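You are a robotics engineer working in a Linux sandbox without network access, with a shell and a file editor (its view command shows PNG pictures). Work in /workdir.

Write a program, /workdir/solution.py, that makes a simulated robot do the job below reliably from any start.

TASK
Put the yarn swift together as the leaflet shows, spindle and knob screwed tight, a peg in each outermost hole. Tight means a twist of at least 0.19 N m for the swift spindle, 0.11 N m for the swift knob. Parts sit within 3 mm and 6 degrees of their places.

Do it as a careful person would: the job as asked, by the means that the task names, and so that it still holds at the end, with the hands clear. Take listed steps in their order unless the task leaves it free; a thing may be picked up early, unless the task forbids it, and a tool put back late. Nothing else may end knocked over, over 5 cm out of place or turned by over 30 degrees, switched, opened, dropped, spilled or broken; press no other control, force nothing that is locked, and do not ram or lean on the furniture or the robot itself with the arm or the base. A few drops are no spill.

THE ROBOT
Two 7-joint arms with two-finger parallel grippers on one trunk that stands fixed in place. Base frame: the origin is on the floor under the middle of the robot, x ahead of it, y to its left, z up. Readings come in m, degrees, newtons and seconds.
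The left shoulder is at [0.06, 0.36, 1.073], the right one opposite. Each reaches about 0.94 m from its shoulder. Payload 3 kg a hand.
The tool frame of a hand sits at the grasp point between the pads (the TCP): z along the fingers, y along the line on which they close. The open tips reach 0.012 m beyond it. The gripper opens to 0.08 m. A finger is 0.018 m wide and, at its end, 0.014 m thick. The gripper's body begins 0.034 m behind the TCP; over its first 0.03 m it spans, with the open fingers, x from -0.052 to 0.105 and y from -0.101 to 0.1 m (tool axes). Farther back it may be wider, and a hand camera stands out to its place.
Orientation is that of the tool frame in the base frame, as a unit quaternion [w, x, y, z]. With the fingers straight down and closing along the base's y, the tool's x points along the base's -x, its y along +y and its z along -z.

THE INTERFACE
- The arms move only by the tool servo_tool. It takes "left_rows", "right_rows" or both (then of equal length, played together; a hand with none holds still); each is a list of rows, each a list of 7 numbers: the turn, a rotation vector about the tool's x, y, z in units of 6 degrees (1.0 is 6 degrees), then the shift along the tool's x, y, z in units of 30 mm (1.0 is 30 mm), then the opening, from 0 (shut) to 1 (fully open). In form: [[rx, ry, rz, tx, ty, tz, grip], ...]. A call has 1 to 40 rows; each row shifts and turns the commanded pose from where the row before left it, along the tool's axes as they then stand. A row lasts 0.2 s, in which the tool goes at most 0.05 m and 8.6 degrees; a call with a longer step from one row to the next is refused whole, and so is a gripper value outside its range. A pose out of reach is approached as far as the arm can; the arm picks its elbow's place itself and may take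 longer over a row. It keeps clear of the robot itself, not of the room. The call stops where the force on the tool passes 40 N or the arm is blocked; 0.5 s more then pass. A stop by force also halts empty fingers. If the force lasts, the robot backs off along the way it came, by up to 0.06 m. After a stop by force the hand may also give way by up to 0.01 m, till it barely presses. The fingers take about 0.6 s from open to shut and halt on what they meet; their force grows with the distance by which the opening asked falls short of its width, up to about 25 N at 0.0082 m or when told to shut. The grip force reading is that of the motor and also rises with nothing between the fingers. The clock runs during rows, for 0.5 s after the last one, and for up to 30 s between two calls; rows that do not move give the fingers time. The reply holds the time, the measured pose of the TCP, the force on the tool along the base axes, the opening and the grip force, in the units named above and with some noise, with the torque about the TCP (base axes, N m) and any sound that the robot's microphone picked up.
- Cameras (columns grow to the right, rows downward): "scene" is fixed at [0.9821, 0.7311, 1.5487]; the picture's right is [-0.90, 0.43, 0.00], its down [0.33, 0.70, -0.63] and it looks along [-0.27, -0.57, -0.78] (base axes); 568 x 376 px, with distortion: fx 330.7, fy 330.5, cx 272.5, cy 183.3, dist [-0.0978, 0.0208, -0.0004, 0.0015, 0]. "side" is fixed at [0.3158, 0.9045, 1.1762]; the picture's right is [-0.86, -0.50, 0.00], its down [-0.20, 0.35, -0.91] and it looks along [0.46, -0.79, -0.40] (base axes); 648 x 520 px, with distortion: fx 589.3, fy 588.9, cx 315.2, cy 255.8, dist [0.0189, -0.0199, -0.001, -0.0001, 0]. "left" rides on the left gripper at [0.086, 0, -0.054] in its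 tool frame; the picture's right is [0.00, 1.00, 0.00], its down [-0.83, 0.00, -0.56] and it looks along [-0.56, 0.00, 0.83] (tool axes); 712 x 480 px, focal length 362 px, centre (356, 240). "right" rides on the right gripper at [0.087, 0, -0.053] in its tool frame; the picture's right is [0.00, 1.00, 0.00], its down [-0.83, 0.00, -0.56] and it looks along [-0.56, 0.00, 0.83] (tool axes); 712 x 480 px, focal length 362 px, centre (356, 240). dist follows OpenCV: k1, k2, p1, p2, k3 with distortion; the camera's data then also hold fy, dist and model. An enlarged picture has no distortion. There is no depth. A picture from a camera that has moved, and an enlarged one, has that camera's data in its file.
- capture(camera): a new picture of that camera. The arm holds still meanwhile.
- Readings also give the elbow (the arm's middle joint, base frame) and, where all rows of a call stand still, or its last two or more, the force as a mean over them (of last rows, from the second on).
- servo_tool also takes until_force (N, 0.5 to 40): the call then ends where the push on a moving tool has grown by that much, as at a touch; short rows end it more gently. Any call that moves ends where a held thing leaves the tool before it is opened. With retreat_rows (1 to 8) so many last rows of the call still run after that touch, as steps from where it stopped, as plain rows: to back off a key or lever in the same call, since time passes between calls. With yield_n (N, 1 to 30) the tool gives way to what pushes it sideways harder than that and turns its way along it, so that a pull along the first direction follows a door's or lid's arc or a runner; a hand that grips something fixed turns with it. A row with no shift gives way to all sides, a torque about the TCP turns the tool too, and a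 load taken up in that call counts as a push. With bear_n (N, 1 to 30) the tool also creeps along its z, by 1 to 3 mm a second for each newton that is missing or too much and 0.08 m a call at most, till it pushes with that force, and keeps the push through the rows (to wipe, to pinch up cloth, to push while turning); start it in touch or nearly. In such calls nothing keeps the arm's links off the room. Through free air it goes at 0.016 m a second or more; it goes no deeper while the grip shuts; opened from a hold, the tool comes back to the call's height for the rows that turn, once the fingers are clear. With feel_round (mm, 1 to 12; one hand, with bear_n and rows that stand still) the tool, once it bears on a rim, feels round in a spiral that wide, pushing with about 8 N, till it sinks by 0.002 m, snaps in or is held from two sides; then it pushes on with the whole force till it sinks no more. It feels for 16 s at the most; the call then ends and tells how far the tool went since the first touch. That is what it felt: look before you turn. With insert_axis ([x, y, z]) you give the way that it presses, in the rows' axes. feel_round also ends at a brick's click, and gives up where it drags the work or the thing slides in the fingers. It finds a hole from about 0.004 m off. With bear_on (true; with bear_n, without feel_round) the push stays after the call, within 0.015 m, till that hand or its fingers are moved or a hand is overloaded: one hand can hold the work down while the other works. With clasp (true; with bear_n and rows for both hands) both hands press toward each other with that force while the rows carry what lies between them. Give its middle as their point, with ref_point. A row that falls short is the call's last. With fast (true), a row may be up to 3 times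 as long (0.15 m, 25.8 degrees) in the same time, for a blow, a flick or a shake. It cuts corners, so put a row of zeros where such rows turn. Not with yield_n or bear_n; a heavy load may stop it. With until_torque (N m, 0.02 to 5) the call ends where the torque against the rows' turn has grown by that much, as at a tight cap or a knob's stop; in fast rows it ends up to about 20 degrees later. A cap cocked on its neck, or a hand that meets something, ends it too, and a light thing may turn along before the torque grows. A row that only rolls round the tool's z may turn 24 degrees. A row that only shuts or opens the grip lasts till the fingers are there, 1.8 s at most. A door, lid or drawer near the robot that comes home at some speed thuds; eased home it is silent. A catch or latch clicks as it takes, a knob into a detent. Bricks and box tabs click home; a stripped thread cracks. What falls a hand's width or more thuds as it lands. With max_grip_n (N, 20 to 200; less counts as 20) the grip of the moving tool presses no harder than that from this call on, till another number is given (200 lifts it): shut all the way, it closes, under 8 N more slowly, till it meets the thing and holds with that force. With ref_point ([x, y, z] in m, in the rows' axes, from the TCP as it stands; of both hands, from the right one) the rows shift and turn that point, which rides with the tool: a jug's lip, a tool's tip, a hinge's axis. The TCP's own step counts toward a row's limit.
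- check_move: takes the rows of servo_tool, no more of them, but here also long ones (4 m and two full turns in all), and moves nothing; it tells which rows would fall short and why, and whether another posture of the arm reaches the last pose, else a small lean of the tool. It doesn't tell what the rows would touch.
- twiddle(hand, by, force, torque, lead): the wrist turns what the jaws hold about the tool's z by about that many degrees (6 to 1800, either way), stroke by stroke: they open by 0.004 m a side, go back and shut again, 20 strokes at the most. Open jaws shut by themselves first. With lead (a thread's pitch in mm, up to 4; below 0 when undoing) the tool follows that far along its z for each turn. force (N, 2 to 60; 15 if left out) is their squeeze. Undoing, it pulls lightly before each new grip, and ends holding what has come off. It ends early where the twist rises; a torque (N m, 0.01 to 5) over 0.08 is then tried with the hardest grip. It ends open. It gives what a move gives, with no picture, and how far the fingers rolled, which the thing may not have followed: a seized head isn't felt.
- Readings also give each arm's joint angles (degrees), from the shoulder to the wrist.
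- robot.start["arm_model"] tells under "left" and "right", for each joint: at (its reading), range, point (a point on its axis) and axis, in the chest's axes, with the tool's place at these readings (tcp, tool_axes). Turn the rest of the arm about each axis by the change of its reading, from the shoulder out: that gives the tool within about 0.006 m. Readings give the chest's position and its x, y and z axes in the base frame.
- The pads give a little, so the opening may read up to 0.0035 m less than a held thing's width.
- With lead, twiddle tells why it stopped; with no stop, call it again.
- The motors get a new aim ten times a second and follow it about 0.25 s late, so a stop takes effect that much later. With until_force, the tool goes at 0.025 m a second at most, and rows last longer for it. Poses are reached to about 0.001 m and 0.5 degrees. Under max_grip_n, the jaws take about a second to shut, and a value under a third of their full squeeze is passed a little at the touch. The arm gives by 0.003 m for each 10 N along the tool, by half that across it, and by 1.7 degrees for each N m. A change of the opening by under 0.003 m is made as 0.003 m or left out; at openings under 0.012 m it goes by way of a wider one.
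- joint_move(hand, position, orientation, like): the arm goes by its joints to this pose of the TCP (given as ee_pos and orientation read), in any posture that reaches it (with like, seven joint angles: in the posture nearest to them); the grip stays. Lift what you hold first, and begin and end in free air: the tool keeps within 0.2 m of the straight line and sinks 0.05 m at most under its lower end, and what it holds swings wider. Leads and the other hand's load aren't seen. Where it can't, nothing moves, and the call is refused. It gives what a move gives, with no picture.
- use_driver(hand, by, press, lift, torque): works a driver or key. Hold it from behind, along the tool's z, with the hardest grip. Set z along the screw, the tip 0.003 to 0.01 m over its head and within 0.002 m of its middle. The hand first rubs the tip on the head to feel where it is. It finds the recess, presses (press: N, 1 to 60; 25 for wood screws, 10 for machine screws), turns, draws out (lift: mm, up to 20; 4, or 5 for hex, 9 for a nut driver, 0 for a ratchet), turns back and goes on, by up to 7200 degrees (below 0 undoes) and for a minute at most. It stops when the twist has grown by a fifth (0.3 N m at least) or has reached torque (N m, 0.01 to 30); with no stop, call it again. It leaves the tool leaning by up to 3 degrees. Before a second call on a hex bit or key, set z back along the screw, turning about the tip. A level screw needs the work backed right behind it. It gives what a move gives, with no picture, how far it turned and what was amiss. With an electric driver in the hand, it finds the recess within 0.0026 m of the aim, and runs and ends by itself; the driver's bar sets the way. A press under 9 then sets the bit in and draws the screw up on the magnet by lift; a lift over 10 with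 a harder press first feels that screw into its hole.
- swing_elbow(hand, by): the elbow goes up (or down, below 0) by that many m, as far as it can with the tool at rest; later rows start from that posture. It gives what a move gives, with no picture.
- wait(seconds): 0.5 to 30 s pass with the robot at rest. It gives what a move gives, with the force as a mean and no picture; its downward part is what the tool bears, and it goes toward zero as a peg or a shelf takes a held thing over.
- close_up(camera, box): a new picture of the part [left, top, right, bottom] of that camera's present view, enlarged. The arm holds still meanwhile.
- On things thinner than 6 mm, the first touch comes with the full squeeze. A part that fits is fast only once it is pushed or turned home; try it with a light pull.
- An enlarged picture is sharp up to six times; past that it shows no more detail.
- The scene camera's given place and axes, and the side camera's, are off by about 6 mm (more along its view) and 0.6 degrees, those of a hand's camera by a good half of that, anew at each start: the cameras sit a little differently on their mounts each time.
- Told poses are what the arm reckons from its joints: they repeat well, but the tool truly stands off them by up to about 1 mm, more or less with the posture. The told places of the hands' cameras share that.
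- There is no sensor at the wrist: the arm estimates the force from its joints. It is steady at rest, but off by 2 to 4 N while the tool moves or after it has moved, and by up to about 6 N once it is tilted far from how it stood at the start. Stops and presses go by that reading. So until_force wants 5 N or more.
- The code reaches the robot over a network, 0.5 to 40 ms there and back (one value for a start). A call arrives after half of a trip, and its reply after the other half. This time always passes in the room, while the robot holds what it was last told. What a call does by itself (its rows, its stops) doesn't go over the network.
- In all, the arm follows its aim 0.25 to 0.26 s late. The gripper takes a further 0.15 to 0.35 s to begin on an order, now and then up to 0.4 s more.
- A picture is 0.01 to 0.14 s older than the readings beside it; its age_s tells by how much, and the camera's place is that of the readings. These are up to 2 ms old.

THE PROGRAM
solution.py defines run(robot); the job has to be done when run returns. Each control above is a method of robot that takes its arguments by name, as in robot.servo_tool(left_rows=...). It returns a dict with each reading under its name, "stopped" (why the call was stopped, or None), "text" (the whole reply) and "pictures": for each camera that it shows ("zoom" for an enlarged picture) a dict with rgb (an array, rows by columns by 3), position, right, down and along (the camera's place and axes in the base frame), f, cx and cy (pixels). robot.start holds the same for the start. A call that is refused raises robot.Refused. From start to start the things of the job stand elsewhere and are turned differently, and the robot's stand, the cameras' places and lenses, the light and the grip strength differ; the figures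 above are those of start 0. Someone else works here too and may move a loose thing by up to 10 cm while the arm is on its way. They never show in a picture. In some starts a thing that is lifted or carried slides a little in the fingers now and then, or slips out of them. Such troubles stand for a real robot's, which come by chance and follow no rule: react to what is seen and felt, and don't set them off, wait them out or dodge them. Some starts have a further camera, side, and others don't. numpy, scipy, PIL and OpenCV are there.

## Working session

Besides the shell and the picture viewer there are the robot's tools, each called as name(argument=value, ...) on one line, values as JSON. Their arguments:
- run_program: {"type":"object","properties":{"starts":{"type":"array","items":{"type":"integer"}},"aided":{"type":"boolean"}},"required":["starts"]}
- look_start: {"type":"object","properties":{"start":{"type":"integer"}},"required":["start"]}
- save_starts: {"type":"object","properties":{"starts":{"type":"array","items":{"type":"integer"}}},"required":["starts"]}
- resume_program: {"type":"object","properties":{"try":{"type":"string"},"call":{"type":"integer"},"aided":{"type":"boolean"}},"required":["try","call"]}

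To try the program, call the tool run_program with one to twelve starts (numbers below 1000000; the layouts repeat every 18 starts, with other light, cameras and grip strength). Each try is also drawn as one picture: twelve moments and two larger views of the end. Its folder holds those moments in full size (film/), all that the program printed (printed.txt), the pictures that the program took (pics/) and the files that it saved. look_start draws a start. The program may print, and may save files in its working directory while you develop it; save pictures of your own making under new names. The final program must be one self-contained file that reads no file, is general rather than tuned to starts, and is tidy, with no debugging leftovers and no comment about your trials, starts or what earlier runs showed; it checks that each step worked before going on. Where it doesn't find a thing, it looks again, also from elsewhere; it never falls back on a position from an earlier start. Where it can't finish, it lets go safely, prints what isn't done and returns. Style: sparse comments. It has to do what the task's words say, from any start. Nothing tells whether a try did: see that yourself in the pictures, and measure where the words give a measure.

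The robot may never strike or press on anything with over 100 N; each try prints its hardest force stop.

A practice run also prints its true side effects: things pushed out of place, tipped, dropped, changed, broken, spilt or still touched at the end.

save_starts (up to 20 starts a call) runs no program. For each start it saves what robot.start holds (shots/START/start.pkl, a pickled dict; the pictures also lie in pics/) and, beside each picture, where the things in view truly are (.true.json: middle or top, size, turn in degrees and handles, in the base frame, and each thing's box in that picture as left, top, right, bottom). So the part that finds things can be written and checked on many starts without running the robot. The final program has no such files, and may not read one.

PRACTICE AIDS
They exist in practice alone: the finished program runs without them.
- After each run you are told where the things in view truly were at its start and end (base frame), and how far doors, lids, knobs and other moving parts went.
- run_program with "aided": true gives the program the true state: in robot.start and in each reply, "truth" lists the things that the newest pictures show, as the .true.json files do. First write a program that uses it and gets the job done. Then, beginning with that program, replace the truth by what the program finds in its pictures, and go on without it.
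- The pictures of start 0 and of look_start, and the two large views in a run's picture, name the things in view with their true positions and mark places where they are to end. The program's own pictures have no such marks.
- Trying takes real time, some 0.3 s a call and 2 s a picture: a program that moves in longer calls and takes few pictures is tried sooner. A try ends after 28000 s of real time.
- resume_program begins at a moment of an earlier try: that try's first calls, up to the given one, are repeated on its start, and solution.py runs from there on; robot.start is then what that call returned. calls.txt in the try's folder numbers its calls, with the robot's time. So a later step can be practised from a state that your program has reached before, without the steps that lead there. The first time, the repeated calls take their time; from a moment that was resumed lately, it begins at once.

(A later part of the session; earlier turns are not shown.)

View /workdir/view/s.png

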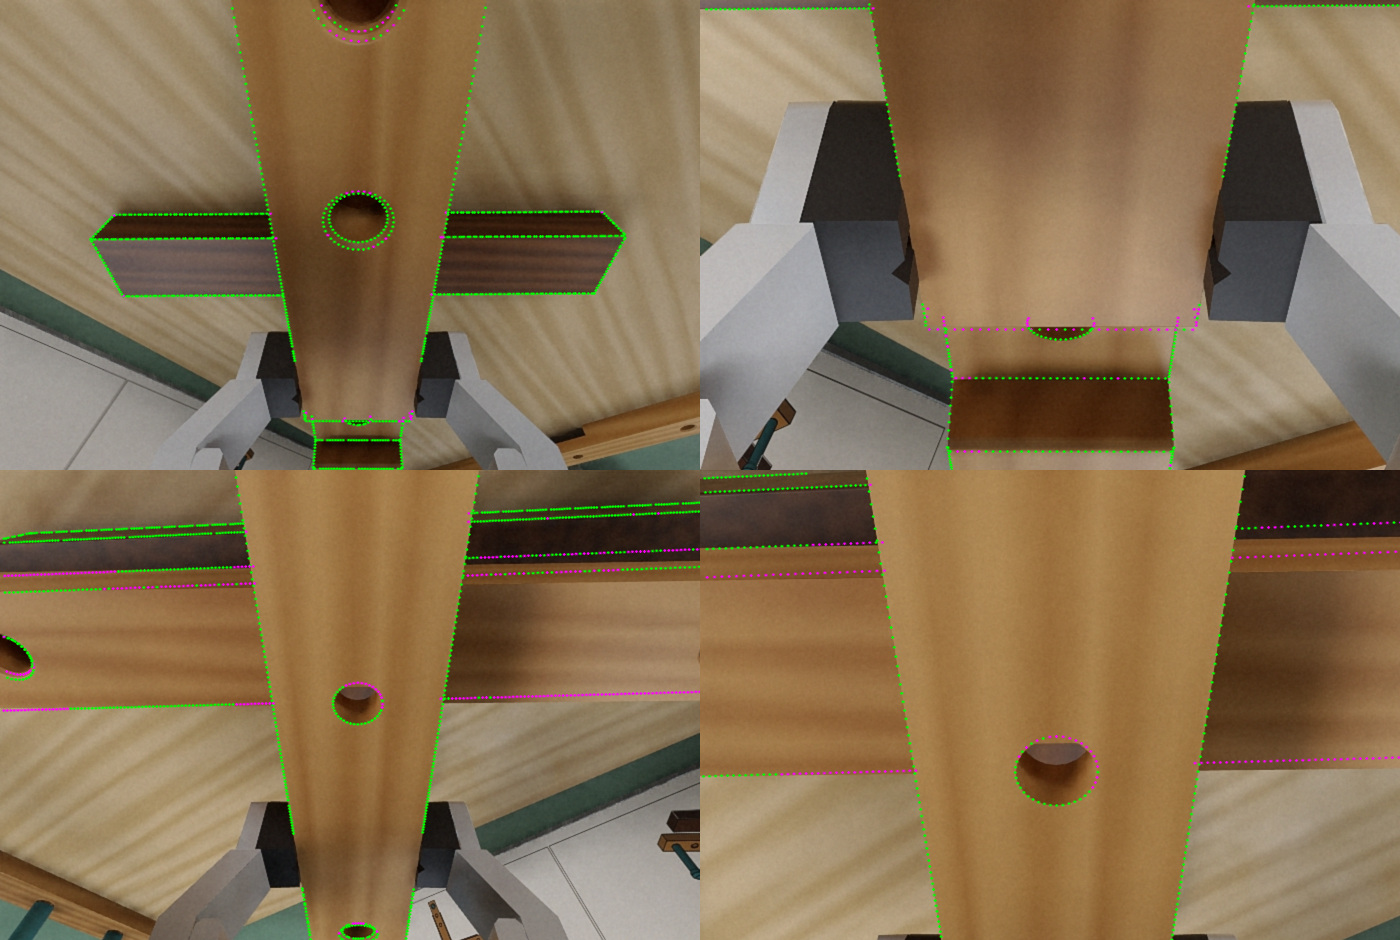

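```bash
cd /workdir; ls dev/src; wc -l dev/src/*; cat dev/src/a_geom.py dev/src/b_see.py
```

```text
a_geom.py
b_see.py
b_see2.py
c_arm.py
d_plan.py
e_scene.py
f_job.py
  260 dev/src/a_geom.py
  224 dev/src/b_see.py
  172 dev/src/b_see2.py
  156 dev/src/c_arm.py
  101 dev/src/d_plan.py
  185 dev/src/e_scene.py
  465 dev/src/f_job.py
 1563 total
"""Assembles the table yarn swift: look, plan a grasp, place, check, and try again where needed."""
import itertools
from collections import Counter, namedtuple
from contextlib import suppress

import cv2
import numpy as np
from scipy.spatial.transform import Rotation

MM = 0.001
X, Y, Z = np.eye(3)
SIGNS = np.array(list(itertools.product((-1, 1), repeat=3)))
TOP = 0.729  # height of the board's face


class Trouble(Exception):
    """A step went wrong in a way that a new attempt may put right."""


# ---------------------------------------------------------------- poses

def pose(R=np.eye(3), p=(0, 0, 0)):
    T = np.eye(4)
    T[:3, :3], T[:3, 3] = R, p
    return T


def shift(x=0.0, y=0.0, z=0.0):
    return pose(p=(x, y, z))


def turn(axis, degrees):
    return pose(Rotation.from_rotvec(unit(axis) * np.radians(degrees)).as_matrix())


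def twist(xi):
    return pose(Rotation.from_rotvec(xi[3:]).as_matrix(), xi[:3])


def about(point, T):
    return shift(*point) @ T @ shift(*-np.asarray(point))


def unit(v):
    v = np.asarray(v, float)
    return v / (np.linalg.norm(v, axis=-1, keepdims=True) + 1e-12)


def carry(T, points):
    return points @ T[:3, :3].T + T[:3, 3]


def heading(T):
    return np.degrees(np.arctan2(T[1, 0], T[0, 0]))


def lean(T):
    return np.degrees(np.arccos(np.clip(T[2, 2], -1, 1)))


def wrap(degrees, period=360):
    return (degrees + period / 2) % period - period / 2


def swing(a, b):
    """The shortest rotation that takes direction a to direction b."""
    axis = np.cross(a, b)
    angle = np.degrees(np.arctan2(np.linalg.norm(axis), a @ b))
    return turn(axis if np.linalg.norm(axis) > 1e-9 else Y, angle)


def flat(x, y, z, degrees=0.0):
    return shift(x, y, z) @ turn(Z, degrees)


inv, norm = np.linalg.inv, np.linalg.norm
DOWN = turn(Y, 180)


# ---------------------------------------------------------------- shapes (given in mm)

def span(x0, x1, y0, y1, z0, z1):
    """A box as (pose of its middle, half sizes)."""
    lo, hi = np.array([x0, y0, z0]) * MM, np.array([x1, y1, z1]) * MM
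    return shift(*(lo + hi) / 2), np.abs(hi - lo) / 2


def line(a, b):
    a, b = np.array(a) * MM, np.array(b) * MM
    n = max(2, int(norm(b - a) / MM))
    t = (np.arange(n)[:, None] + 0.5) / n
    return a + t * (b - a), np.tile((b - a) / n, (n, 1))


def circle(x, z, r, y=0):
    n = max(40, int(6.3 * r))
    a = np.arange(n) * 2 * np.pi / n
    c, s = np.cos(a), np.sin(a)
    return (np.column_stack([x + r * c, y + r * s, z + 0 * a]) * MM,
            np.column_stack([-s, c, 0 * a]) * (2 * np.pi * r * MM / n))


def prism(outline, y0, y1):
    """The edges of an x-z outline drawn out along y."""
    edges = []
    for (xa, za), (xb, zb) in zip(outline, outline[1:] + outline[:1]):
        edges += [line((xa, y, za), (xb, y, zb)) for y in (y0, y1)]
        edges.append(line((xa, y0, za), (xa, y1, za)))
    return edges


class Shape:
    """Boxes and a turned profile, with the edges that a camera can see of them.

    The profile runs upward as (radius, height, sides); sunk lowers what hides, so that bevels stay in view."""

    def __init__(self, boxes=(), edges=(), profile=(), creases=True, sunk=0, rounding=0):
        self.profile, self.creases = np.array(profile, float).reshape(-1, 3) * [MM, MM, 1], creases
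        self.sunk, self.rounding = sunk * MM, rounding * MM
        self.boxes, self.bulk = list(boxes), list(boxes)
        self.points, self.steps = (np.vstack([e[i] for e in edges] + [np.zeros((0, 3))]) for i in (0, 1))
        for (r0, z0, _), (r1, z1, _) in zip(profile, profile[1:]):
            r = max(r0, r1)
            if z1 - z0 > 2.5 and r > 11:
                T, half = span(-r, r, -0.42 * r, 0.42 * r, z0, z1)
                self.bulk += [(turn(Z, a) @ T, half) for a in (0, 45, 90, 135)]
            elif z1 - z0 > 2.5:
                self.bulk.append(span(-r, r, -r, r, z0, z1))
        self.corners = np.vstack([carry(T, SIGNS * half) for T, half in self.bulk])
        if len(profile):
            a = np.arange(0, 2 * np.pi, np.pi / 6)
            self.corners = np.vstack([np.column_stack([r * np.cos(a), r * np.sin(a), z + 0 * a]) for r, z, _ in self.profile])

    def edges(self, eye):
        if len(self.profile) == 0:
            side = np.sign(self.points) * (np.abs(self.points) > self.corners.max(0) - 1e-6)
            side *= np.abs(side).sum(1, keepdims=True) == 2
            limb = unit(np.cross(self.steps, eye - self.points))
            facing = (limb * side).sum(1, keepdims=True)
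            outward = np.where(np.abs(facing) > 1, limb * np.sign(facing), unit(side))
            return self.points + self.rounding * (outward - side), self.steps
        r, z, sides = self.profile.T[..., None]
        a = np.arange(48) * np.pi / 24
        r = r * np.cos(np.pi / sides) / np.cos((a + np.pi / sides) % (2 * np.pi / sides) - np.pi / sides)
        mesh = np.stack([r * np.cos(a), r * np.sin(a), z + 0 * a], -1)
        ahead = np.roll(mesh, -1, 1)
        normals = np.cross(ahead[:-1] - mesh[1:], ahead[1:] - mesh[:-1])
        facing = (normals * (eye - mesh[:-1])).sum(-1) > 0
        rim = facing[:-1] | facing[1:] if self.creases else facing[:-1] ^ facing[1:]
        limb = (facing ^ np.roll(facing, 1, 1)) & (np.diff(z, axis=0) > 0)
        start, end = np.vstack([mesh[1:-1][rim], mesh[:-1][limb]]), np.vstack([ahead[1:-1][rim], mesh[1:][limb]])
        count = np.ceil(norm(end - start, axis=1) / (0.6 * MM)).astype(int)
        steps = np.repeat((end - start) / count[:, None], count, 0)
        place = np.arange(count.sum()) - np.repeat(np.cumsum(count) - count, count) + 0.5
        return np.vstack([self.points, np.repeat(start, count, 0) + steps * place[:, None]]), np.vstack([self.steps, steps])

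    def hides(self, points, eye, skin):
        """Which of the points (in the shape's axes) it hides from the eye, when grown by skin."""
        ray = eye - points
        ray = np.where(np.abs(ray) < 1e-9, 1e-9, ray)
        hidden = np.zeros(len(points), bool)
        for T, half in self.boxes:
            half = half + skin - 0.3 * self.rounding
            lo, hi = T[:3, 3] - half, T[:3, 3] + half - self.sunk * Z
            a, b = (lo - points) / ray, (hi - points) / ray
            hidden |= np.maximum(np.minimum(a, b).max(1), 0) < np.minimum(np.maximum(a, b).min(1), 1)
        square, cross = (ray[:, :2] ** 2).sum(1), (ray[:, :2] * points[:, :2]).sum(1)
        for (r0, z0, sides), (r1, z1, _) in zip(self.profile, self.profile[1:]):
            if z1 - z0 > 2 * MM:
                r = min(r0, r1) * np.cos(np.pi / sides) + skin
                room = cross ** 2 - square * ((points[:, :2] ** 2).sum(1) - r ** 2)
                root = np.sqrt(np.maximum(room, 0))
                a, b = (z0 - skin - points[:, 2]) / ray[:, 2], (z1 + skin - points[:, 2]) / ray[:, 2]
                enter = np.maximum(np.maximum((-cross - root) / square, np.minimum(a, b)), 0)
                hidden |= (room > 0) & (enter < np.minimum(np.minimum((root - cross) / square, np.maximum(a, b)), 1))
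        return hidden


def bar(length, width, height, up, circles, sunk=0):
    """A bar with a halving notch in its middle, opening up (1) or down (-1)."""
    l, w, h, n, floor = length / 2, width / 2, up * height / 2, width / 2 + 0.4, -0.4 * up
    outline = [(-l, -h), (l, -h), (l, h), (n + 1.1, h), (n, floor), (-n, floor), (-n - 1.1, h), (-l, h)]
    boxes = [span(-l, l, -w, w, -h, floor), span(-l, -n - 1, -w, w, -h, h), span(n + 1, l, -w, w, -h, h)]
    return Shape(boxes, prism(outline, -w, w) + [circle(*c) for c in circles], sunk=sunk, rounding=0.9)


def slab(length, width, z0, z1):
    l, w = length / 2, width / 2
    return Shape([span(-l, l, -w, w, z0, z1)], prism([(-l, z0), (l, z0), (l, z1), (-l, z1)], -w, w))


def turned(*points, faceted=(), **options):
    """A turned shape from (radius, height) pairs; those radii that are in faceted have twelve sides."""
    points = [(0, points[0][1]), *points, (0, points[-1][1])]
    return Shape(profile=[(r, z, 12 if r in faceted else 48) for r, z in points], **options)


PEG_HOLES = [(s * x, z, r) for s in (-1, 1) for x in (90, 125, 160) for z, r in ((9, 6.3), (8, 5.3))]
SHAPES = {
    'base': bar(260, 40, 22, 1, [(0, -0.4, 5.9), (0, -0.4, 3.1)]),
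    'foot': bar(260, 40, 22, -1, [(0, 11, 4.1)]),
    'lower arm': bar(360, 32, 18, 1, PEG_HOLES + [(0, -0.4, 4.6)], 0.8),
    'upper arm': bar(360, 32, 18, -1, PEG_HOLES + [(0, 9, 4.6)], 0.8),
    'spindle': turned((2, -38.4), (3, -37.3), (3, -21.9), (13, -20.9), (13, -8.9), (3.95, -7.9), (3.95, 30.2), (3, 31.3),
                      (3, 36.75), (2, 38.3), faceted=(13,)),
    'ring': turned((18, -10), (18, 10), edges=[circle(0, z, 4.5) for z in (-10, 10)]),
    'knob': turned((10, -11), (15, -7), (15, 6), (10, 11), faceted=(10, 15)),
    'peg': turned((4, -45), (5, -44), (5, -31.7), (7, -31.7), (7, 29.1), (9.92, 35.2), (9.92, 40.2), (6.2, 45), creases=False),
    'board': slab(390, 740, -9, 0),
    'rack': slab(300, 40, 0, 12),
    'pads': Shape([span(0, 0, 0, 0, 99, 99)], [line(np.multiply(a, (1, s, 1)), np.multiply(b, (1, s, 1))) for s in (-1, 1) for a, b in (
        ((8, 42, 10.15), (8, 52, 10.15)), ((8.8, 41, -5.5), (8.8, 48, -5.5)), ((-8.8, 41, -5.5), (-8.8, 46, -5.5)),
        ((-8.8, 40, -5), (-8.8, 40, 0)), ((8.8, 49.25, -5), (8.8, 49.25, 7)), ((8.8, 54.2, -5), (8.8, 54.2, 7)))]),
}


def along_bar(length, y, z):
    return np.array([(s * x, k * y, z) for s in (-1, 1) for k in (-1, 1) for x in range(30, length // 2, 10)]) * MM


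COLOURS = {  # each kind's colour, and points that show it
    'base': ('walnut', along_bar(260, 10, 8)), 'foot': ('walnut', along_bar(260, 10, 8)),
    'lower arm': ('beech', along_bar(360, 10, 8)), 'upper arm': ('beech', along_bar(360, 10, 8)),
    'ring': ('walnut', circle(0, 5, 11)[0][::4]), 'knob': ('red', circle(0, 4, 7)[0][::4]),
    'spindle': ('brass', circle(0, -14.9, 9)[0][::4]), 'peg': ('teal', line((0, 0, -28), (0, 0, 42))[0][::4]),
}
BARS = ('base', 'foot', 'lower arm', 'upper arm')
TWINS = {'base': 'foot', 'foot': 'base', 'lower arm': 'upper arm', 'upper arm': 'lower arm'}
COLLAR = np.array([0, 0, -14.9]) * MM


class Part:
    def __init__(self, kind, T=None):
        self.kind, self.shape, self.T = kind, SHAPES[kind], T
        self.lay = T  # where it last lay

    @property
    def p(self):
        return self.T[:3, 3]


def fingers(opening):
    w, boxes = opening / MM / 2, []
    for s in (-1, 1):
        boxes += [span(-9, 9, s * w, s * (w + 14), -6, 12), span(-10, 10, s * w, s * (w + 20), -18, -6),
                  span(-10.5, 10.5, s * w, s * (w + 27), -34, -18)]
    return boxes


PALM = [span(-19, 19, -102, 102, -46, -32), span(-22, 22, -103, 103, -66, -46), span(-28, 28, -103, 103, -105, -66),
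        span(-54, -28, -20, 20, -90, -48), (shift(0.093, 0, -0.064) @ turn(Y, -34), np.full(3, 0.013)),
        (shift(0.058, 0, -0.082) @ turn(Y, -25), np.array([0.032, 0.007, 0.006])), span(-48, 48, -48, 48, -250, -100)]


def placed(boxes, T):
    return [(T @ B, half) for B, half in boxes]


def bulk(parts):
    return [box for part in parts if part.T is not None for box in placed(part.shape.bulk, part.T)]


# ---------------------------------------------------------------- fitting shapes to pictures

def camera_pose(picture):
    R = Rotation.from_matrix(np.column_stack([picture[k] for k in ('right', 'down', 'along')]))
    return pose(R.as_matrix(), picture['position'])


class View:
    def __init__(self, picture, arm):
        self.arm, self.opening = arm, arm.opening
        self.rgb = cv2.GaussianBlur(np.asarray(picture['rgb'], np.float32), (0, 0), 0.6)
        self.told = camera_pose(picture)
        self.tool = self.told @ inv(arm.mount)
        self.f, self.centre = picture['f'], np.array([picture['cx'], picture['cy']]) - 0.5
        self.size = np.array(self.rgb.shape[1::-1])
        self.fix, self.maps, self.tints = np.eye(4), None, None

    @property
    def T(self):
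        return self.fix @ self.told @ self.arm.lens

    def project(self, points):
        q = carry(inv(self.T), points)
        return self.centre + self.f * q[..., :2] / np.maximum(q[..., 2:], 1e-3), q[..., 2]

    def slopes(self, points):
        """How the pixels of these points go with their places: n x 2 x 3."""
        q = carry(inv(self.T), points)
        R = self.T[:3, :3].T
        return (R[:2] - q[:, :2, None] / q[:, 2:, None] * R[2]) * (self.f / q[:, 2:, None])

    def ground(self, pixels, z):
        ray = np.column_stack([(np.atleast_2d(pixels) - self.centre) / self.f, np.ones(len(np.atleast_2d(pixels)))])
        ray = ray @ self.T[:3, :3].T
        return self.T[:3, 3] + ray * ((z - self.T[2, 3]) / np.minimum(ray[:, 2:], -1e-3))

    def sample(self, image, pixels):
        pixels = pixels.astype(np.float32)
        if not pixels.size:
            return np.zeros(pixels.shape[:-1] + image.shape[2:], np.float32)
        return cv2.remap(image, pixels[..., 0], pixels[..., 1], cv2.INTER_LINEAR, borderMode=cv2.BORDER_REPLICATE)

    def open_to(self, points, parts, own=()):
        """Which points are in the picture and behind neither the hand nor any of the parts."""
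        pixels, depth = self.project(points)
        seen = (depth > 0.02) & ((pixels > 3) & (pixels < self.size - 4)).all(1)
        covers = [(Shape(fingers(self.opening + MM)), self.fix @ self.tool, MM)] * all(p.kind != 'pads' for p in own)
        covers += [(p.shape, p.T, -0.2 * MM) for p in {*parts, *own} if p.T is not None]
        for shape, T, skin in covers:
            back, at = inv(T), np.flatnonzero(seen)
            seen[at] = ~shape.hides(carry(back, points[at]), carry(back, self.T[:3, 3]), skin)
        return seen

    def edges(self, group, others):
        """Points about 3 px apart on the group's visible edges, and the edges' normals in the picture."""
        found = [p.shape.edges(carry(inv(p.T), self.T[:3, 3])) for p in group]
        points = np.vstack([carry(p.T, e[0]) for p, e in zip(group, found)])
        steps = np.vstack([e[1] @ p.T[:3, :3].T for p, e in zip(group, found)])
        along = self.project(points + steps)[0] - self.project(points)[0]
        keep = np.diff(np.cumsum(np.minimum(norm(along, axis=1) / 3, 1)) // 1, prepend=0) > 0
        keep[keep] = self.open_to(points[keep], others, group)
        return points[keep], unit(along[keep])[:, ::-1] * [1, -1]

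    def free_of(self, parts):
        """A mask of the pixels that neither the fingers nor the parts cover."""
        mask = np.ones(self.size[::-1], np.uint8)
        for T, half in placed(fingers(self.opening), self.fix @ self.tool) + bulk(parts):
            pixels, depth = self.project(carry(T, SIGNS * (half + 2 * MM)))
            if depth.min() > 0.01:
                cv2.fillConvexPoly(mask, cv2.convexHull(pixels.astype(np.int32)), 0)
        return mask

    def tint(self, name):
        """Which pixels have this colour, judged against the colour of the board."""
        if self.tints is None:
            log = np.log((cv2.GaussianBlur(self.rgb, (0, 0), 0.8) + 6) / (self.arm.white + 6))
            light, warm, yellow = log.mean(2), log[..., 0] - log[..., 1], log[..., 1] - log[..., 2]
            red, brass = (warm - 0.6 * yellow > 0.42) & (warm > 0.33), (yellow - warm > 0.42) & (warm > -0.1)
            walnut = ((warm - 0.75 * yellow > 0.075) & (light < -0.17) | (light < -1) & (warm > 0)) & ~red & ~brass
            beech = (warm + 0.12 * light > 0.045) & (light > -0.8) & ~walnut & ~red & ~brass
            self.tints = {'red': red, 'brass': brass, 'walnut': walnut, 'beech': beech, 'teal': warm < -0.5}
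        return self.tints[name].astype(np.float32)

    def edge_maps(self):
        """How much each pixel looks like a sharp edge, for eight directions."""
        if self.maps is None:
            gx, gy = (cv2.Sobel(self.rgb, cv2.CV_32F, *d, scale=1 / 8) for d in ((1, 0), (0, 1)))
            light = cv2.GaussianBlur(self.rgb.mean(2), (0, 0), 3) + 25
            self.maps = []
            for a in np.arange(8) * np.pi / 8:
                g = contrast(gx * np.float32(np.cos(a)) + gy * np.float32(np.sin(a))) / light
                g = g * g / (g * g + 0.035 ** 2)
                self.maps.append(cv2.GaussianBlur(g, (0, 0), 0.8) - cv2.GaussianBlur(g, (0, 0), 5) * 0.7)
            self.maps = np.array(self.maps)
        return self.maps

    def offsets(self, points, normals, reach):
        """For each point, how far along its normal the picture's edge lies, and how clear that is."""
        s = np.arange(-reach - 2, reach + 2.01, 0.5)
        line_ = self.project(points)[0][:, None] + s[:, None] * normals[:, None]
        side = (normals[:, ::-1] * [1, -1])[:, None]
        colour = sum(self.sample(self.rgb, line_ + k * side) for k in (-1.2, 0, 1.2)) / 3
        g = contrast(colour[:, 4:] - colour[:, :-4]) / 2
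        s, rows = s[2:-2], np.arange(len(points))
        g /= colour.mean((1, 2))[:, None] + 25
        peak = (g[:, 1:-1] >= g[:, :-2]) & (g[:, 1:-1] > g[:, 2:])
        clear = g[:, 1:-1] / (g[:, 1:-1] + 0.04)
        i = np.argmax(peak * clear * np.exp(-(s[1:-1] / reach) ** 2), axis=1)
        a, b, c = g[rows, i], g[rows, i + 1], g[rows, i + 2]
        offset = s[i + 1] + 0.25 * np.clip((a - c) / np.minimum(a - 2 * b + c, -1e-9), -2, 2)
        return offset, peak[rows, i] * b ** 2 / (b ** 2 + 0.025 ** 2)


def contrast(change):
    """Size of a change of colour; a change of hue counts for more than one of brightness."""
    grey = change.mean(-1)
    return np.sqrt(grey ** 2 + 3 * ((change - grey[..., None]) ** 2).mean(-1))


class Body:
    """Parts that move as one in a fit, free by sigma (mm and degrees) along and about a frame's axes."""

    def __init__(self, parts, sigma, frame=None):
        self.parts = parts
        self.frame = shift(*parts[0].p) if frame is None else frame
        self.sigma = np.r_[np.array(sigma[:3]) * MM, np.radians(sigma[3:])] + 1e-7
        self.first, self.xi = [p.T for p in parts], np.zeros(6)

    def move(self, step):
        self.xi = self.xi + step
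        for part, T in zip(self.parts, self.first):
            part.T = self.frame @ twist(self.xi) @ inv(self.frame) @ T

    def levers(self, points):
        return levers(self.frame @ shift(*self.xi[:3]), points)


def levers(frame, points):
    """How points go with a small shift and turn in the frame's axes: n x 3 x 6."""
    axes = frame[:3, :3].T
    turns = np.cross(axes[None], (points - frame[:3, 3])[:, None])
    return np.concatenate([np.broadcast_to(axes, turns.shape), turns], 1).transpose(0, 2, 1)


def search(body, views, others, reach):
    """Tries shifts and turns up to reach (mm and degrees) and keeps the one that fits the edges best."""
    reach = np.r_[np.array(reach[:3]) * MM, np.radians(reach[3:])]
    sets = []
    for view in views:
        points, normals = view.edges(body.parts, others)
        pick = slice(None, None, 1 + len(points) // 350)
        points, normals = points[pick], normals[pick]
        if len(points):
            bins = np.round(np.arctan2(normals[:, 1], normals[:, 0]) * 8 / np.pi).astype(int) % 8
            sets.append((view, view.project(points)[0], view.slopes(points) @ body.levers(points), bins))
    if not sets:
        return 0.0
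    rate = np.sqrt(np.mean(np.vstack([(s[2] ** 2).sum(1) for s in sets]), axis=0))
    pitch = 1.6
    while np.prod(2 * np.ceil(reach * rate / pitch) + 1) > 30000:
        pitch *= 1.1
    grid = [np.linspace(-r, r, 2 * int(np.ceil(r * k / pitch)) + 1) for r, k in zip(reach, rate)]
    trials = np.stack(np.meshgrid(*grid, indexing='ij'), -1).reshape(-1, 6).astype(np.float32)
    score = np.zeros(len(trials))
    for view, pixels, slope, bins in sets:
        maps = view.edge_maps()
        for i in range(0, len(trials), 3000):
            u, v = (np.clip(trials[i:i + 3000] @ slope[:, k].T.astype(np.float32) + (pixels[:, k] + 0.5).astype(np.float32),
                            0, view.size[k] - 1).astype(np.int32) for k in (0, 1))
            score[i:i + 3000] += maps[bins, v, u].sum(1)
    score *= 1 - 0.04 * ((trials / (reach + 1e-9)) ** 2).sum(1)
    body.move(trials[np.argmax(score)])
    return score.max() / (10 + sum(len(s[1]) for s in sets))


def fit(body, views, others, reaches=(4, 3, 2)):
    """Settles the body on the edges in the views. Returns its edge points and how well each found an edge."""
    prior = body.sigma ** -2.0
    for reach in reaches:
        found = []
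        for view in views:
            points, normals = view.edges(body.parts, others)
            if len(points):
                slope = (normals[:, None] @ view.slopes(points) @ body.levers(points))[:, 0]
                found.append((points, slope, *view.offsets(points, normals, reach)))
        if not found:
            return np.zeros((0, 3)), np.zeros(0)
        points, J, gaps, clear = (np.concatenate(column) for column in zip(*found))
        step = np.zeros(6)
        for scale in np.geomspace(reach, reach / 3.5, 6):
            weight = clear / (1 + ((gaps - J @ step) / scale) ** 2) ** 2 / 4
            step = np.linalg.solve((J.T * weight) @ J + np.diag(prior), J.T @ (weight * gaps) - prior * body.xi)
        body.move(step)
    return points, clear * (np.abs(gaps - J @ step) < 1.3)


def refine(body, views, others):
    """Fits the body to the whole picture and then to its enlargements as well."""
    found = fit(body, views[:1], others)
    return fit(body, views, others, (6, 4, 3)) if len(views) > 1 else found


def share(hits, fewest=12):
    return hits.sum() / max(len(hits), fewest)


def agreement(part, points, hits):
    """How well a part's edges were found. A bar must match crosswise too, or it could lie anywhere along its line."""
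    if part.kind not in BARS:
        return share(hits)
    crosswise = np.abs(carry(inv(part.T), points)[:, 1]) < part.shape.corners[:, 1].max() - 2 * MM
    return min(share(hits, 40), share(hits[crosswise]) + 0.2)


def colour_share(part, views, others):
    name, core = COLOURS[part.kind]
    points, hits = carry(part.T, core), [np.zeros(0)]
    for view in views:
        seen = points[view.open_to(points, [p for p in others if p is not part])]
        if len(seen):
            hits.append(view.sample(view.tint(name), view.project(seen)[0][None])[0])
    return share(np.concatenate(hits), 2)
```

```bash
cd /workdir; cat dev/src/b_see2.py dev/src/c_arm.py
```

```text
# ---------------------------------------------------------------- finding things

def top_map(views, image_of, middle, z, half, cell):
    """The mean of the views' images as seen from above on the plane z (rows go along y)."""
    ticks = np.arange(-half, half, cell)
    points = np.stack(np.broadcast_arrays(middle[0] + ticks, middle[1] + ticks[:, None], z), -1)
    total = weight = 0
    for view in views:
        image, mask = image_of(view)
        pixels, depth = view.project(points)
        valid = view.sample(mask, pixels) * (depth > 0) * ((pixels > 0) & (pixels < view.size - 1)).all(-1)
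        total, weight = total + valid * view.sample(image, pixels), weight + valid
    return (total / np.maximum(weight, 1)).astype(np.float32)


def rectangles(image, middle, cell, size, rim, headings, count):
    """The places and headings where a rectangle stands out most from its rim."""
    n, inner = len(image), [2 * int(s / cell / 2) + 1 for s in size]
    outer, peaks = [k + 2 * round(rim / cell) for k in inner], []
    for angle in headings:
        M = cv2.getRotationMatrix2D((n / 2, n / 2), float(angle), 1)
        turned_ = cv2.warpAffine(image, M, (n, n))
        inside, whole = (cv2.boxFilter(turned_, -1, tuple(k), normalize=False, borderType=cv2.BORDER_CONSTANT)
                         for k in (inner, outer))
        score = inside / np.prod(inner) - 0.7 * (whole - inside) / (np.prod(outer) - np.prod(inner))
        for _ in range(count):
            _, best, _, (u, v) = cv2.minMaxLoc(score)
            peaks.append((best, middle[:2] + (cv2.invertAffineTransform(M) @ [u, v, 1] - n / 2) * cell, angle))
            cv2.rectangle(score, (u - inner[0] // 2, v - inner[1] // 2), (u + inner[0] // 2, v + inner[1] // 2), -9, -1)
    kept = []
    for best, p, angle in sorted(peaks, key=lambda peak: -peak[0]):
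        apart = [np.abs(carry(inv(flat(*q, 0, a)), np.r_[p, 0]))[:2] > np.array(size) * 0.7 for _, q, a in kept]
        if all(d.any() or abs(wrap(angle - k[2], 180)) > 30 for d, k in zip(apart, kept)) and len(kept) < count:
            kept.append((best, p, angle))
    return kept


def find_board(views):
    def warmth(view):
        log = np.log(view.rgb + 6)
        bright = view.rgb[..., 1] > 0.6 * np.percentile(view.rgb[..., 1], 85)
        warm = log[..., 0] - log[..., 1]
        return np.clip(warm - np.percentile(warm[bright], 75) + 0.15, -0.12, 0.12) * bright, view.free_of([])
    middle = np.array([0.75, 0.1])
    image = top_map(views, warmth, middle, TOP, 0.7, 4 * MM)
    _, p, angle = rectangles(image, middle, 4 * MM, (0.39, 0.74), 0.02, np.arange(-20, 20.1, 1), 1)[0]
    return flat(*p, TOP, angle)


def anchor(view, parts, others):
    """Corrects the view's camera so that the parts, taken as one, fit its picture."""
    body = Body(parts, (8, 8, 8, 0.5, 0.5, 1), shift(*view.ground(view.centre, TOP)[0]))
    search(body, [view], others, (14, 14, 12, 0, 0, 0))
    score = share(fit(body, [view], others, (8, 6, 4, 3, 2))[1])
    view.fix = body.frame @ inv(twist(body.xi)) @ inv(body.frame) @ view.fix
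    body.move(-body.xi)
    return score


def calibrate(view):
    """Finds how the camera sits on its mount from the open finger pads, and returns how well they fit."""
    pads = Part('pads', view.tool)
    body = Body([pads], (5, 5, 5, 0.3, 0.3, 0.3), view.tool)
    search(body, [view], [], (11, 11, 13, 0, 0, 0))
    score = share(fit(body, [view], [], (4, 3, 2, 2))[1])
    if score > 0.7:
        view.arm.lens = inv(view.told) @ view.tool @ inv(pads.T) @ view.T
    return score


def pivot(part):
    """A frame at the part's thick place: upright, with x along it if it lies."""
    axis = part.T[:3, 0 if part.kind in BARS else 2]
    return flat(*carry(part.T, COLLAR * (part.kind == 'spindle')), np.degrees(np.arctan2(axis[1], axis[0])))


def rest_height(kind, R):
    return TOP - (SHAPES[kind].corners @ R[2, :3]).min()


def locate(part, views, others, reach=6):
    """Refits a loose part within reach (mm) of where it is thought to be, and returns how well it fits."""
    facets = 15 * (part.kind in ('knob', 'spindle'))
    if part.kind in BARS:
        search(Body([part], (9,) * 6, pivot(part)), views, others, (reach, reach, 0, 0, 0, reach / 2))
        return agreement(part, *fit(Body([part], (3, 3, 0.7, 0.1, 0.1, 2), pivot(part)), views, others))
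    lying = 45 < lean(part.T) < 135
    search(Body([part], (9,) * 6, pivot(part)), views, others, (reach, reach, 0, 0, reach * lying, 1.5 * reach * lying))
    if facets:
        search(Body([part], (9,) * 6, part.T), views, others, (0, 0, 0, 0, 0, facets))
    steady = 2 if part.kind == 'peg' else 8
    score = share(fit(Body([part], (3, 3, 2, 9, 9, 9) if lying else (3, 3, 2, steady, steady, facets), pivot(part)), views, others)[1])
    if lean(part.T) < 7 and part.kind in ('ring', 'knob'):
        part.T = flat(*part.p, heading(part.T))
        score = share(fit(Body([part], (2, 2, 1, 0.1, 0.1, facets)), views, others)[1])
    return score


def relocate(part, views, others):
    """Like locate; a bar that fits less than well is also tried further along its line."""
    start = part.T
    best = locate(part, views, others), part.T
    for slide in np.arange(-0.1, 0.101, 0.01) if part.kind in BARS and 0.2 < best[0] < 0.82 else ():
        part.T = start @ shift(slide)
        best = max(best, (locate(part, views, others) - 0.05, part.T), key=lambda b: b[0])
    part.T = best[1]
    return best[0]


def recognise(part, views, others, reach):
    """Like locate, but the colour has to be right as well."""
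    return locate(part, views, others, reach) * min(1, colour_share(part, views, others) / 0.4)


def overhang(board, points):
    return norm(np.maximum(np.abs(carry(inv(board.T), points)[..., :2]) - (0.195, 0.37), 0), axis=-1)


def patches(kind, views, others, board, size, headings, count):
    """Places on and round the board where the kind's colour fills a rectangle of this size."""
    ticks = np.arange(-0.55, 0.55, 2.5 * MM)
    near = overhang(board, board.p + np.stack(np.broadcast_arrays(ticks, ticks[:, None], 0), -1))
    image = top_map(views, lambda v: (v.tint(COLOURS[kind][0]), v.free_of(others)), board.p, TOP + 0.013, 0.55, 2.5 * MM)
    image *= np.clip(1 - near / 0.16, 0, 1)
    return [(p, a) for strength, p, a in rectangles(image, board.p, 2.5 * MM, size, 0.015, headings, count) if strength > 0.12]


def find_bar(kind, views, others, board, seats):
    """The best pose for a bar: on a seat, or flat where its colour is and its notch shows the right way up."""
    size, best = np.ptp(SHAPES[kind].corners, axis=0), (0.0, None)
    for trial in [Part(kind, seat) for seat in seats]:
        best = recognise(trial, views, others, 8), trial.T
    for p, angle in patches(kind, views, others, board, size[:2], np.arange(0, 180, 2), 4):
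        trials = [Part(k, flat(*p, TOP + size[2] / 2, angle)) for k in (kind, TWINS[kind])]
        search(Body(trials[:1], (9,) * 6, pivot(trials[0])), views, others, (45, 18, 0, 0, 0, 2))
        score, detail = recognise(trials[0], views, others, 4) - 2 * overhang(board, trials[0].p), []
        trials[1].T = trials[0].T
        for trial in trials:
            points, hits = fit(Body([trial], (0.1,) * 6), views, others, (2,))
            detail.append(share(hits[norm(points - trial.p, axis=1) < 0.8 * size[1]], 30))
        if detail[0] > detail[1] and score > best[0]:
            best = score, trials[0].T
    return best


def stances(kind):
    """The ways in which a small part may rest, as rotations."""
    def around(tilts, step):
        return [turn(Z, a) @ turn(Y, tilt) for tilt in tilts for a in range(0, 360, step)]
    return {'spindle': around([102], 15), 'peg': around([87], 15),
            'ring': [np.eye(4)] + around([28], 45) + around([90], 20)[:9],
            'knob': [np.eye(4), turn(X, 180)] + around([28], 45) + around([90], 30)}[kind]


def find_small(kind, views, others, board, sockets):
    """The best pose for a small part: at a patch of its colour, or standing in one of the sockets."""
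    guesses, side = list(sockets), {'spindle': 0.018, 'peg': 0.014}.get(kind, 0.03)
    for spot, _ in patches(kind, views, others, board, (side, side), [0], 4):
        trials = [Part(kind, flat(*(spot - carry(R, COLOURS[kind][1].mean(0))[:2]),
                                  rest_height(kind, R) - 0.004 * (0 < lean(R) < 45)) @ R) for R in stances(kind)]
        reach = (30 if kind == 'peg' else 9, 9, 0, 0, 0, 0)
        scores = [search(Body([t], (9,) * 6, pivot(t)), views, others, reach) for t in trials]
        guesses += [trials[k].T for k in {0, *np.argsort(scores)[-3:]}]
    best = 0.0, None
    for T in guesses:
        trial = Part(kind, T)
        score = recognise(trial, views, others, 4) - 2 * overhang(board, trial.p)
        score += 0.06 * (lean(trial.T) < 1 and score > 0.5)
        best = max(best, (score, trial.T), key=lambda b: b[0])
    return best


# ---------------------------------------------------------------- the arms

class Arm:
    def __init__(self, robot, side):
        self.robot, self.side = robot, side
        self.load = self.held = self.grasp = None
        self.lens, self.white = np.eye(4), np.ones(3)
        start, model = robot.start, robot.start['arm_model'][side]
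        chest = pose(np.array(start['chest axes']).T, start['chest position'])
        self.at, self.limits = np.radians(model['at']), np.radians(model['range'])
        self.pivots, self.axes = carry(chest, np.array(model['point'])), unit(np.array(model['axis']) @ chest[:3, :3].T)
        self.tcp = chest @ pose(np.array(model['tool_axes']).T, model['tcp'])
        self.sign = 1 if side == 'left' else -1
        self.rest = flat(0.47, self.sign * 0.44, TOP + 0.3) @ DOWN
        self.read(start)
        self.mount = inv(self.T) @ camera_pose(start['pictures'][side])
        self.grip = min(1.0, self.opening / 0.08)

    def read(self, reply):
        w, x, y, z = reply[self.side + '_orientation']
        self.T = pose(Rotation.from_quat([x, y, z, w]).as_matrix(), reply[self.side + '_ee_pos'])
        self.opening = reply[self.side + '_grip_width']
        if self.load:
            part, self.load.T = self.load, self.T @ self.held
            if self.opening < self.grasp.width - 4.5 * MM:
                part.T, self.load = part.lay, None
                raise Trouble(f'the {part.kind} slipped out of the fingers')
        return reply

    def mid_roll(self, T):
        """The roll about the vertical in the middle of the wrist's travel, at this place (degrees)."""
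        out = T[:3, 3] - 0.2 * T[:3, 2] - self.pivots[0]
        return np.degrees(self.sign * self.limits[6].mean() + np.arctan2(out[1], out[0]))

    def angles(self, T):
        """Roll about the vertical, within the wrist's travel, and the lean of the fingers (degrees)."""
        tilt, middle = swing(-Z, T[:3, 2]), self.mid_roll(T)
        roll = middle + wrap(heading(inv(tilt) @ T @ DOWN) - middle)
        return np.r_[roll, Rotation.from_matrix(tilt[:3, :3]).as_rotvec(degrees=True)[:2]]

    def strain(self, poses):
        """How hard each tool pose is on the arm: 0 when easy, infinite when out of reach."""
        poses = np.asarray(poses).reshape(-1, 4, 4)
        n, strain = len(poses), np.full(len(poses), np.inf)
        out = poses[:, :3, 3] - 0.21 * poses[:, :3, 2] - self.pivots[0]
        near = norm(out, axis=1) < 0.81
        if not near.any():
            return strain
        poses, out, n = poses[near], out[near], near.sum()
        azimuth = np.arctan2(out[:, 1], out[:, 0])
        x = poses[:, :3, 0] - (poses[:, 2, 0] / (poses[:, 2, 2] - 1.001))[:, None] * (poses[:, :3, 2] - Z)
        middle = self.limits[6].mean()
        easy = np.tile(np.radians([0.0, 30, 0, 100, 0, 50, 0]), (n, 1))
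        easy[:, 0] = -self.sign * azimuth
        easy[:, 6] = middle + wrap(self.sign * (np.arctan2(-x[:, 1], -x[:, 0]) - azimuth) - middle, 2 * np.pi)
        lo, hi = self.limits[:, 0] + np.radians([5, 5, 5, 24, 5, 7, 5]), self.limits[:, 1] - np.radians(5)
        q = np.clip(easy, lo, hi)
        skews = np.cross(np.eye(3), self.axes[:, None])
        for i in range(22):
            R, t, J = np.tile(np.eye(3), (n, 1, 1)), np.zeros((n, 3)), np.zeros((n, 6, 7))
            for j, (K, pivot, axis) in enumerate(zip(skews, self.pivots, self.axes)):
                J[:, :3, j], J[:, 3:, j] = R @ pivot + t, R @ axis
                a = (q[:, j] - self.at[j])[:, None, None]
                R = R @ (np.eye(3) + np.sin(a) * K + (1 - np.cos(a)) * (K @ K))
                t = J[:, :3, j] - R @ pivot
            p = R @ self.tcp[:3, 3] + t
            J[:, :3] = np.cross(J[:, 3:], p[:, :, None] - J[:, :3], axis=1)
            J[:, 3:] *= 0.25
            miss = Rotation.from_matrix(poses[:, :3, :3] @ (R @ self.tcp[:3, :3]).transpose(0, 2, 1)).as_rotvec()
            miss = np.hstack([poses[:, :3, 3] - p, 0.25 * miss])
            pull = 0.2 * (easy - q) * [1, 1, 1, 0, 1, 1, 0] * (i < 14)
            free = miss[..., None] - J @ pull[..., None]
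            step = (J.transpose(0, 2, 1) @ np.linalg.solve(J @ J.transpose(0, 2, 1) + 3e-4 * np.eye(6), free))[..., 0]
            q = np.clip(q + np.clip(step + pull, -0.4, 0.4), lo, hi)
        slack = np.degrees(np.minimum(q - lo, hi - q))
        cost = (np.maximum(0, 1 - slack / [20, 20, 20, 30, 20, 20, 15]) ** 2).sum(1) * 3
        strain[near] = np.where(norm(miss, axis=1) < MM, cost, np.inf)
        return strain

    def path(self, a, b, stride=0.04, degrees=8.0):
        """Poses from a to b on a straight line, rolling the way that the wrist can."""
        first, last = self.angles(a), self.angles(b)
        if Rotation.from_matrix((inv(a) @ b)[:3, :3]).magnitude() < 0.4:
            last[0] = first[0] + wrap(last[0] - first[0])
        change = last - first
        n = int(max(1, np.ceil(norm(b[:3, 3] - a[:3, 3]) / stride), np.ceil((abs(change[0]) + norm(change[1:])) / degrees)))
        poses = []
        for t in np.arange(1, n + 1) / n:
            roll, *tilt = first + t * change
            place = a[:3, 3] + t * (b[:3, 3] - a[:3, 3])
            poses.append(twist(np.r_[place, np.radians(tilt), 0]) @ turn(Z, roll) @ DOWN)
        return poses

    def row(self, step=np.eye(4)):
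        rotation = Rotation.from_matrix(step[:3, :3]).as_rotvec(degrees=True)
        return [float(v) for v in (*rotation / 6, *step[:3, 3] / 0.03, self.grip)]

    def play(self, rows, **options):
        """Plays the rows and returns why they stopped, if they did."""
        for i in range(0, len(rows), 40):
            stopped = self.read(self.robot.servo_tool(**{self.side + '_rows': rows[i:i + 40]}, **options))['stopped']
            if stopped:
                return stopped
        return None

    def follow(self, poses, rest=0, **options):
        steps = [inv(a) @ b for a, b in zip([self.T] + poses, poses)]
        return self.play([self.row(step) for step in steps] + [self.row()] * rest, **options)

    def go(self, goal, stride=0.04, degrees=8.0, rest=0, **options):
        return self.follow(self.path(self.T, goal, stride, degrees), rest, **options)

    def off(self, goal):
        """Distance to a pose, with a degree counted as a millimetre."""
        return max(norm(goal[:3, 3] - self.T[:3, 3]),
                   np.degrees(Rotation.from_matrix((inv(goal) @ self.T)[:3, :3]).magnitude()) * MM)

    def settle(self, goal, within=0.6 * MM):
        for _ in range(3):
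            if self.off(goal) < within or self.go(goal, 0.02, rest=1):
                break

    def rise(self, height):
        return self.go(shift(z=height) @ self.T, 0.015)

    def roll(self, degrees):
        n = int(abs(degrees) / 20) + 1
        self.play([self.row(turn(Z, -degrees / n))] * n)

    def jaws(self, opening):
        self.grip = float(np.clip(opening / 0.08, 0, 1))
        self.play([self.row()] * 2)

    def clamp(self, width):
        self.jaws(0)
        if not -3.5 * MM < self.opening - width < 1.5 * MM:
            raise Trouble('the fingers did not close on the part')

    def release(self, opening):
        self.load = None
        self.jaws(opening)

    def look(self, *details):
        """A picture, followed by an enlargement for each set of points."""
        self.play([self.row()])
        views = [View(self.robot.capture(camera=self.side)['pictures'][self.side], self)]
        for points in details:
            pixels, size = views[0].project(points)[0], views[0].size
            lo, hi = np.clip(pixels.min(0) - 20, 0, size), np.clip(pixels.max(0) + 20, 0, size)
            half = size * np.clip(((hi - lo) / size).max(), 0.25, 0.6) / 2
            middle = np.clip((lo + hi) / 2, half, size - half)
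            box = [int(v) for v in (*middle - half, *middle + half)]
            views.append(View(self.robot.close_up(camera=self.side, box=box)['pictures']['zoom'], self))
        return views
```

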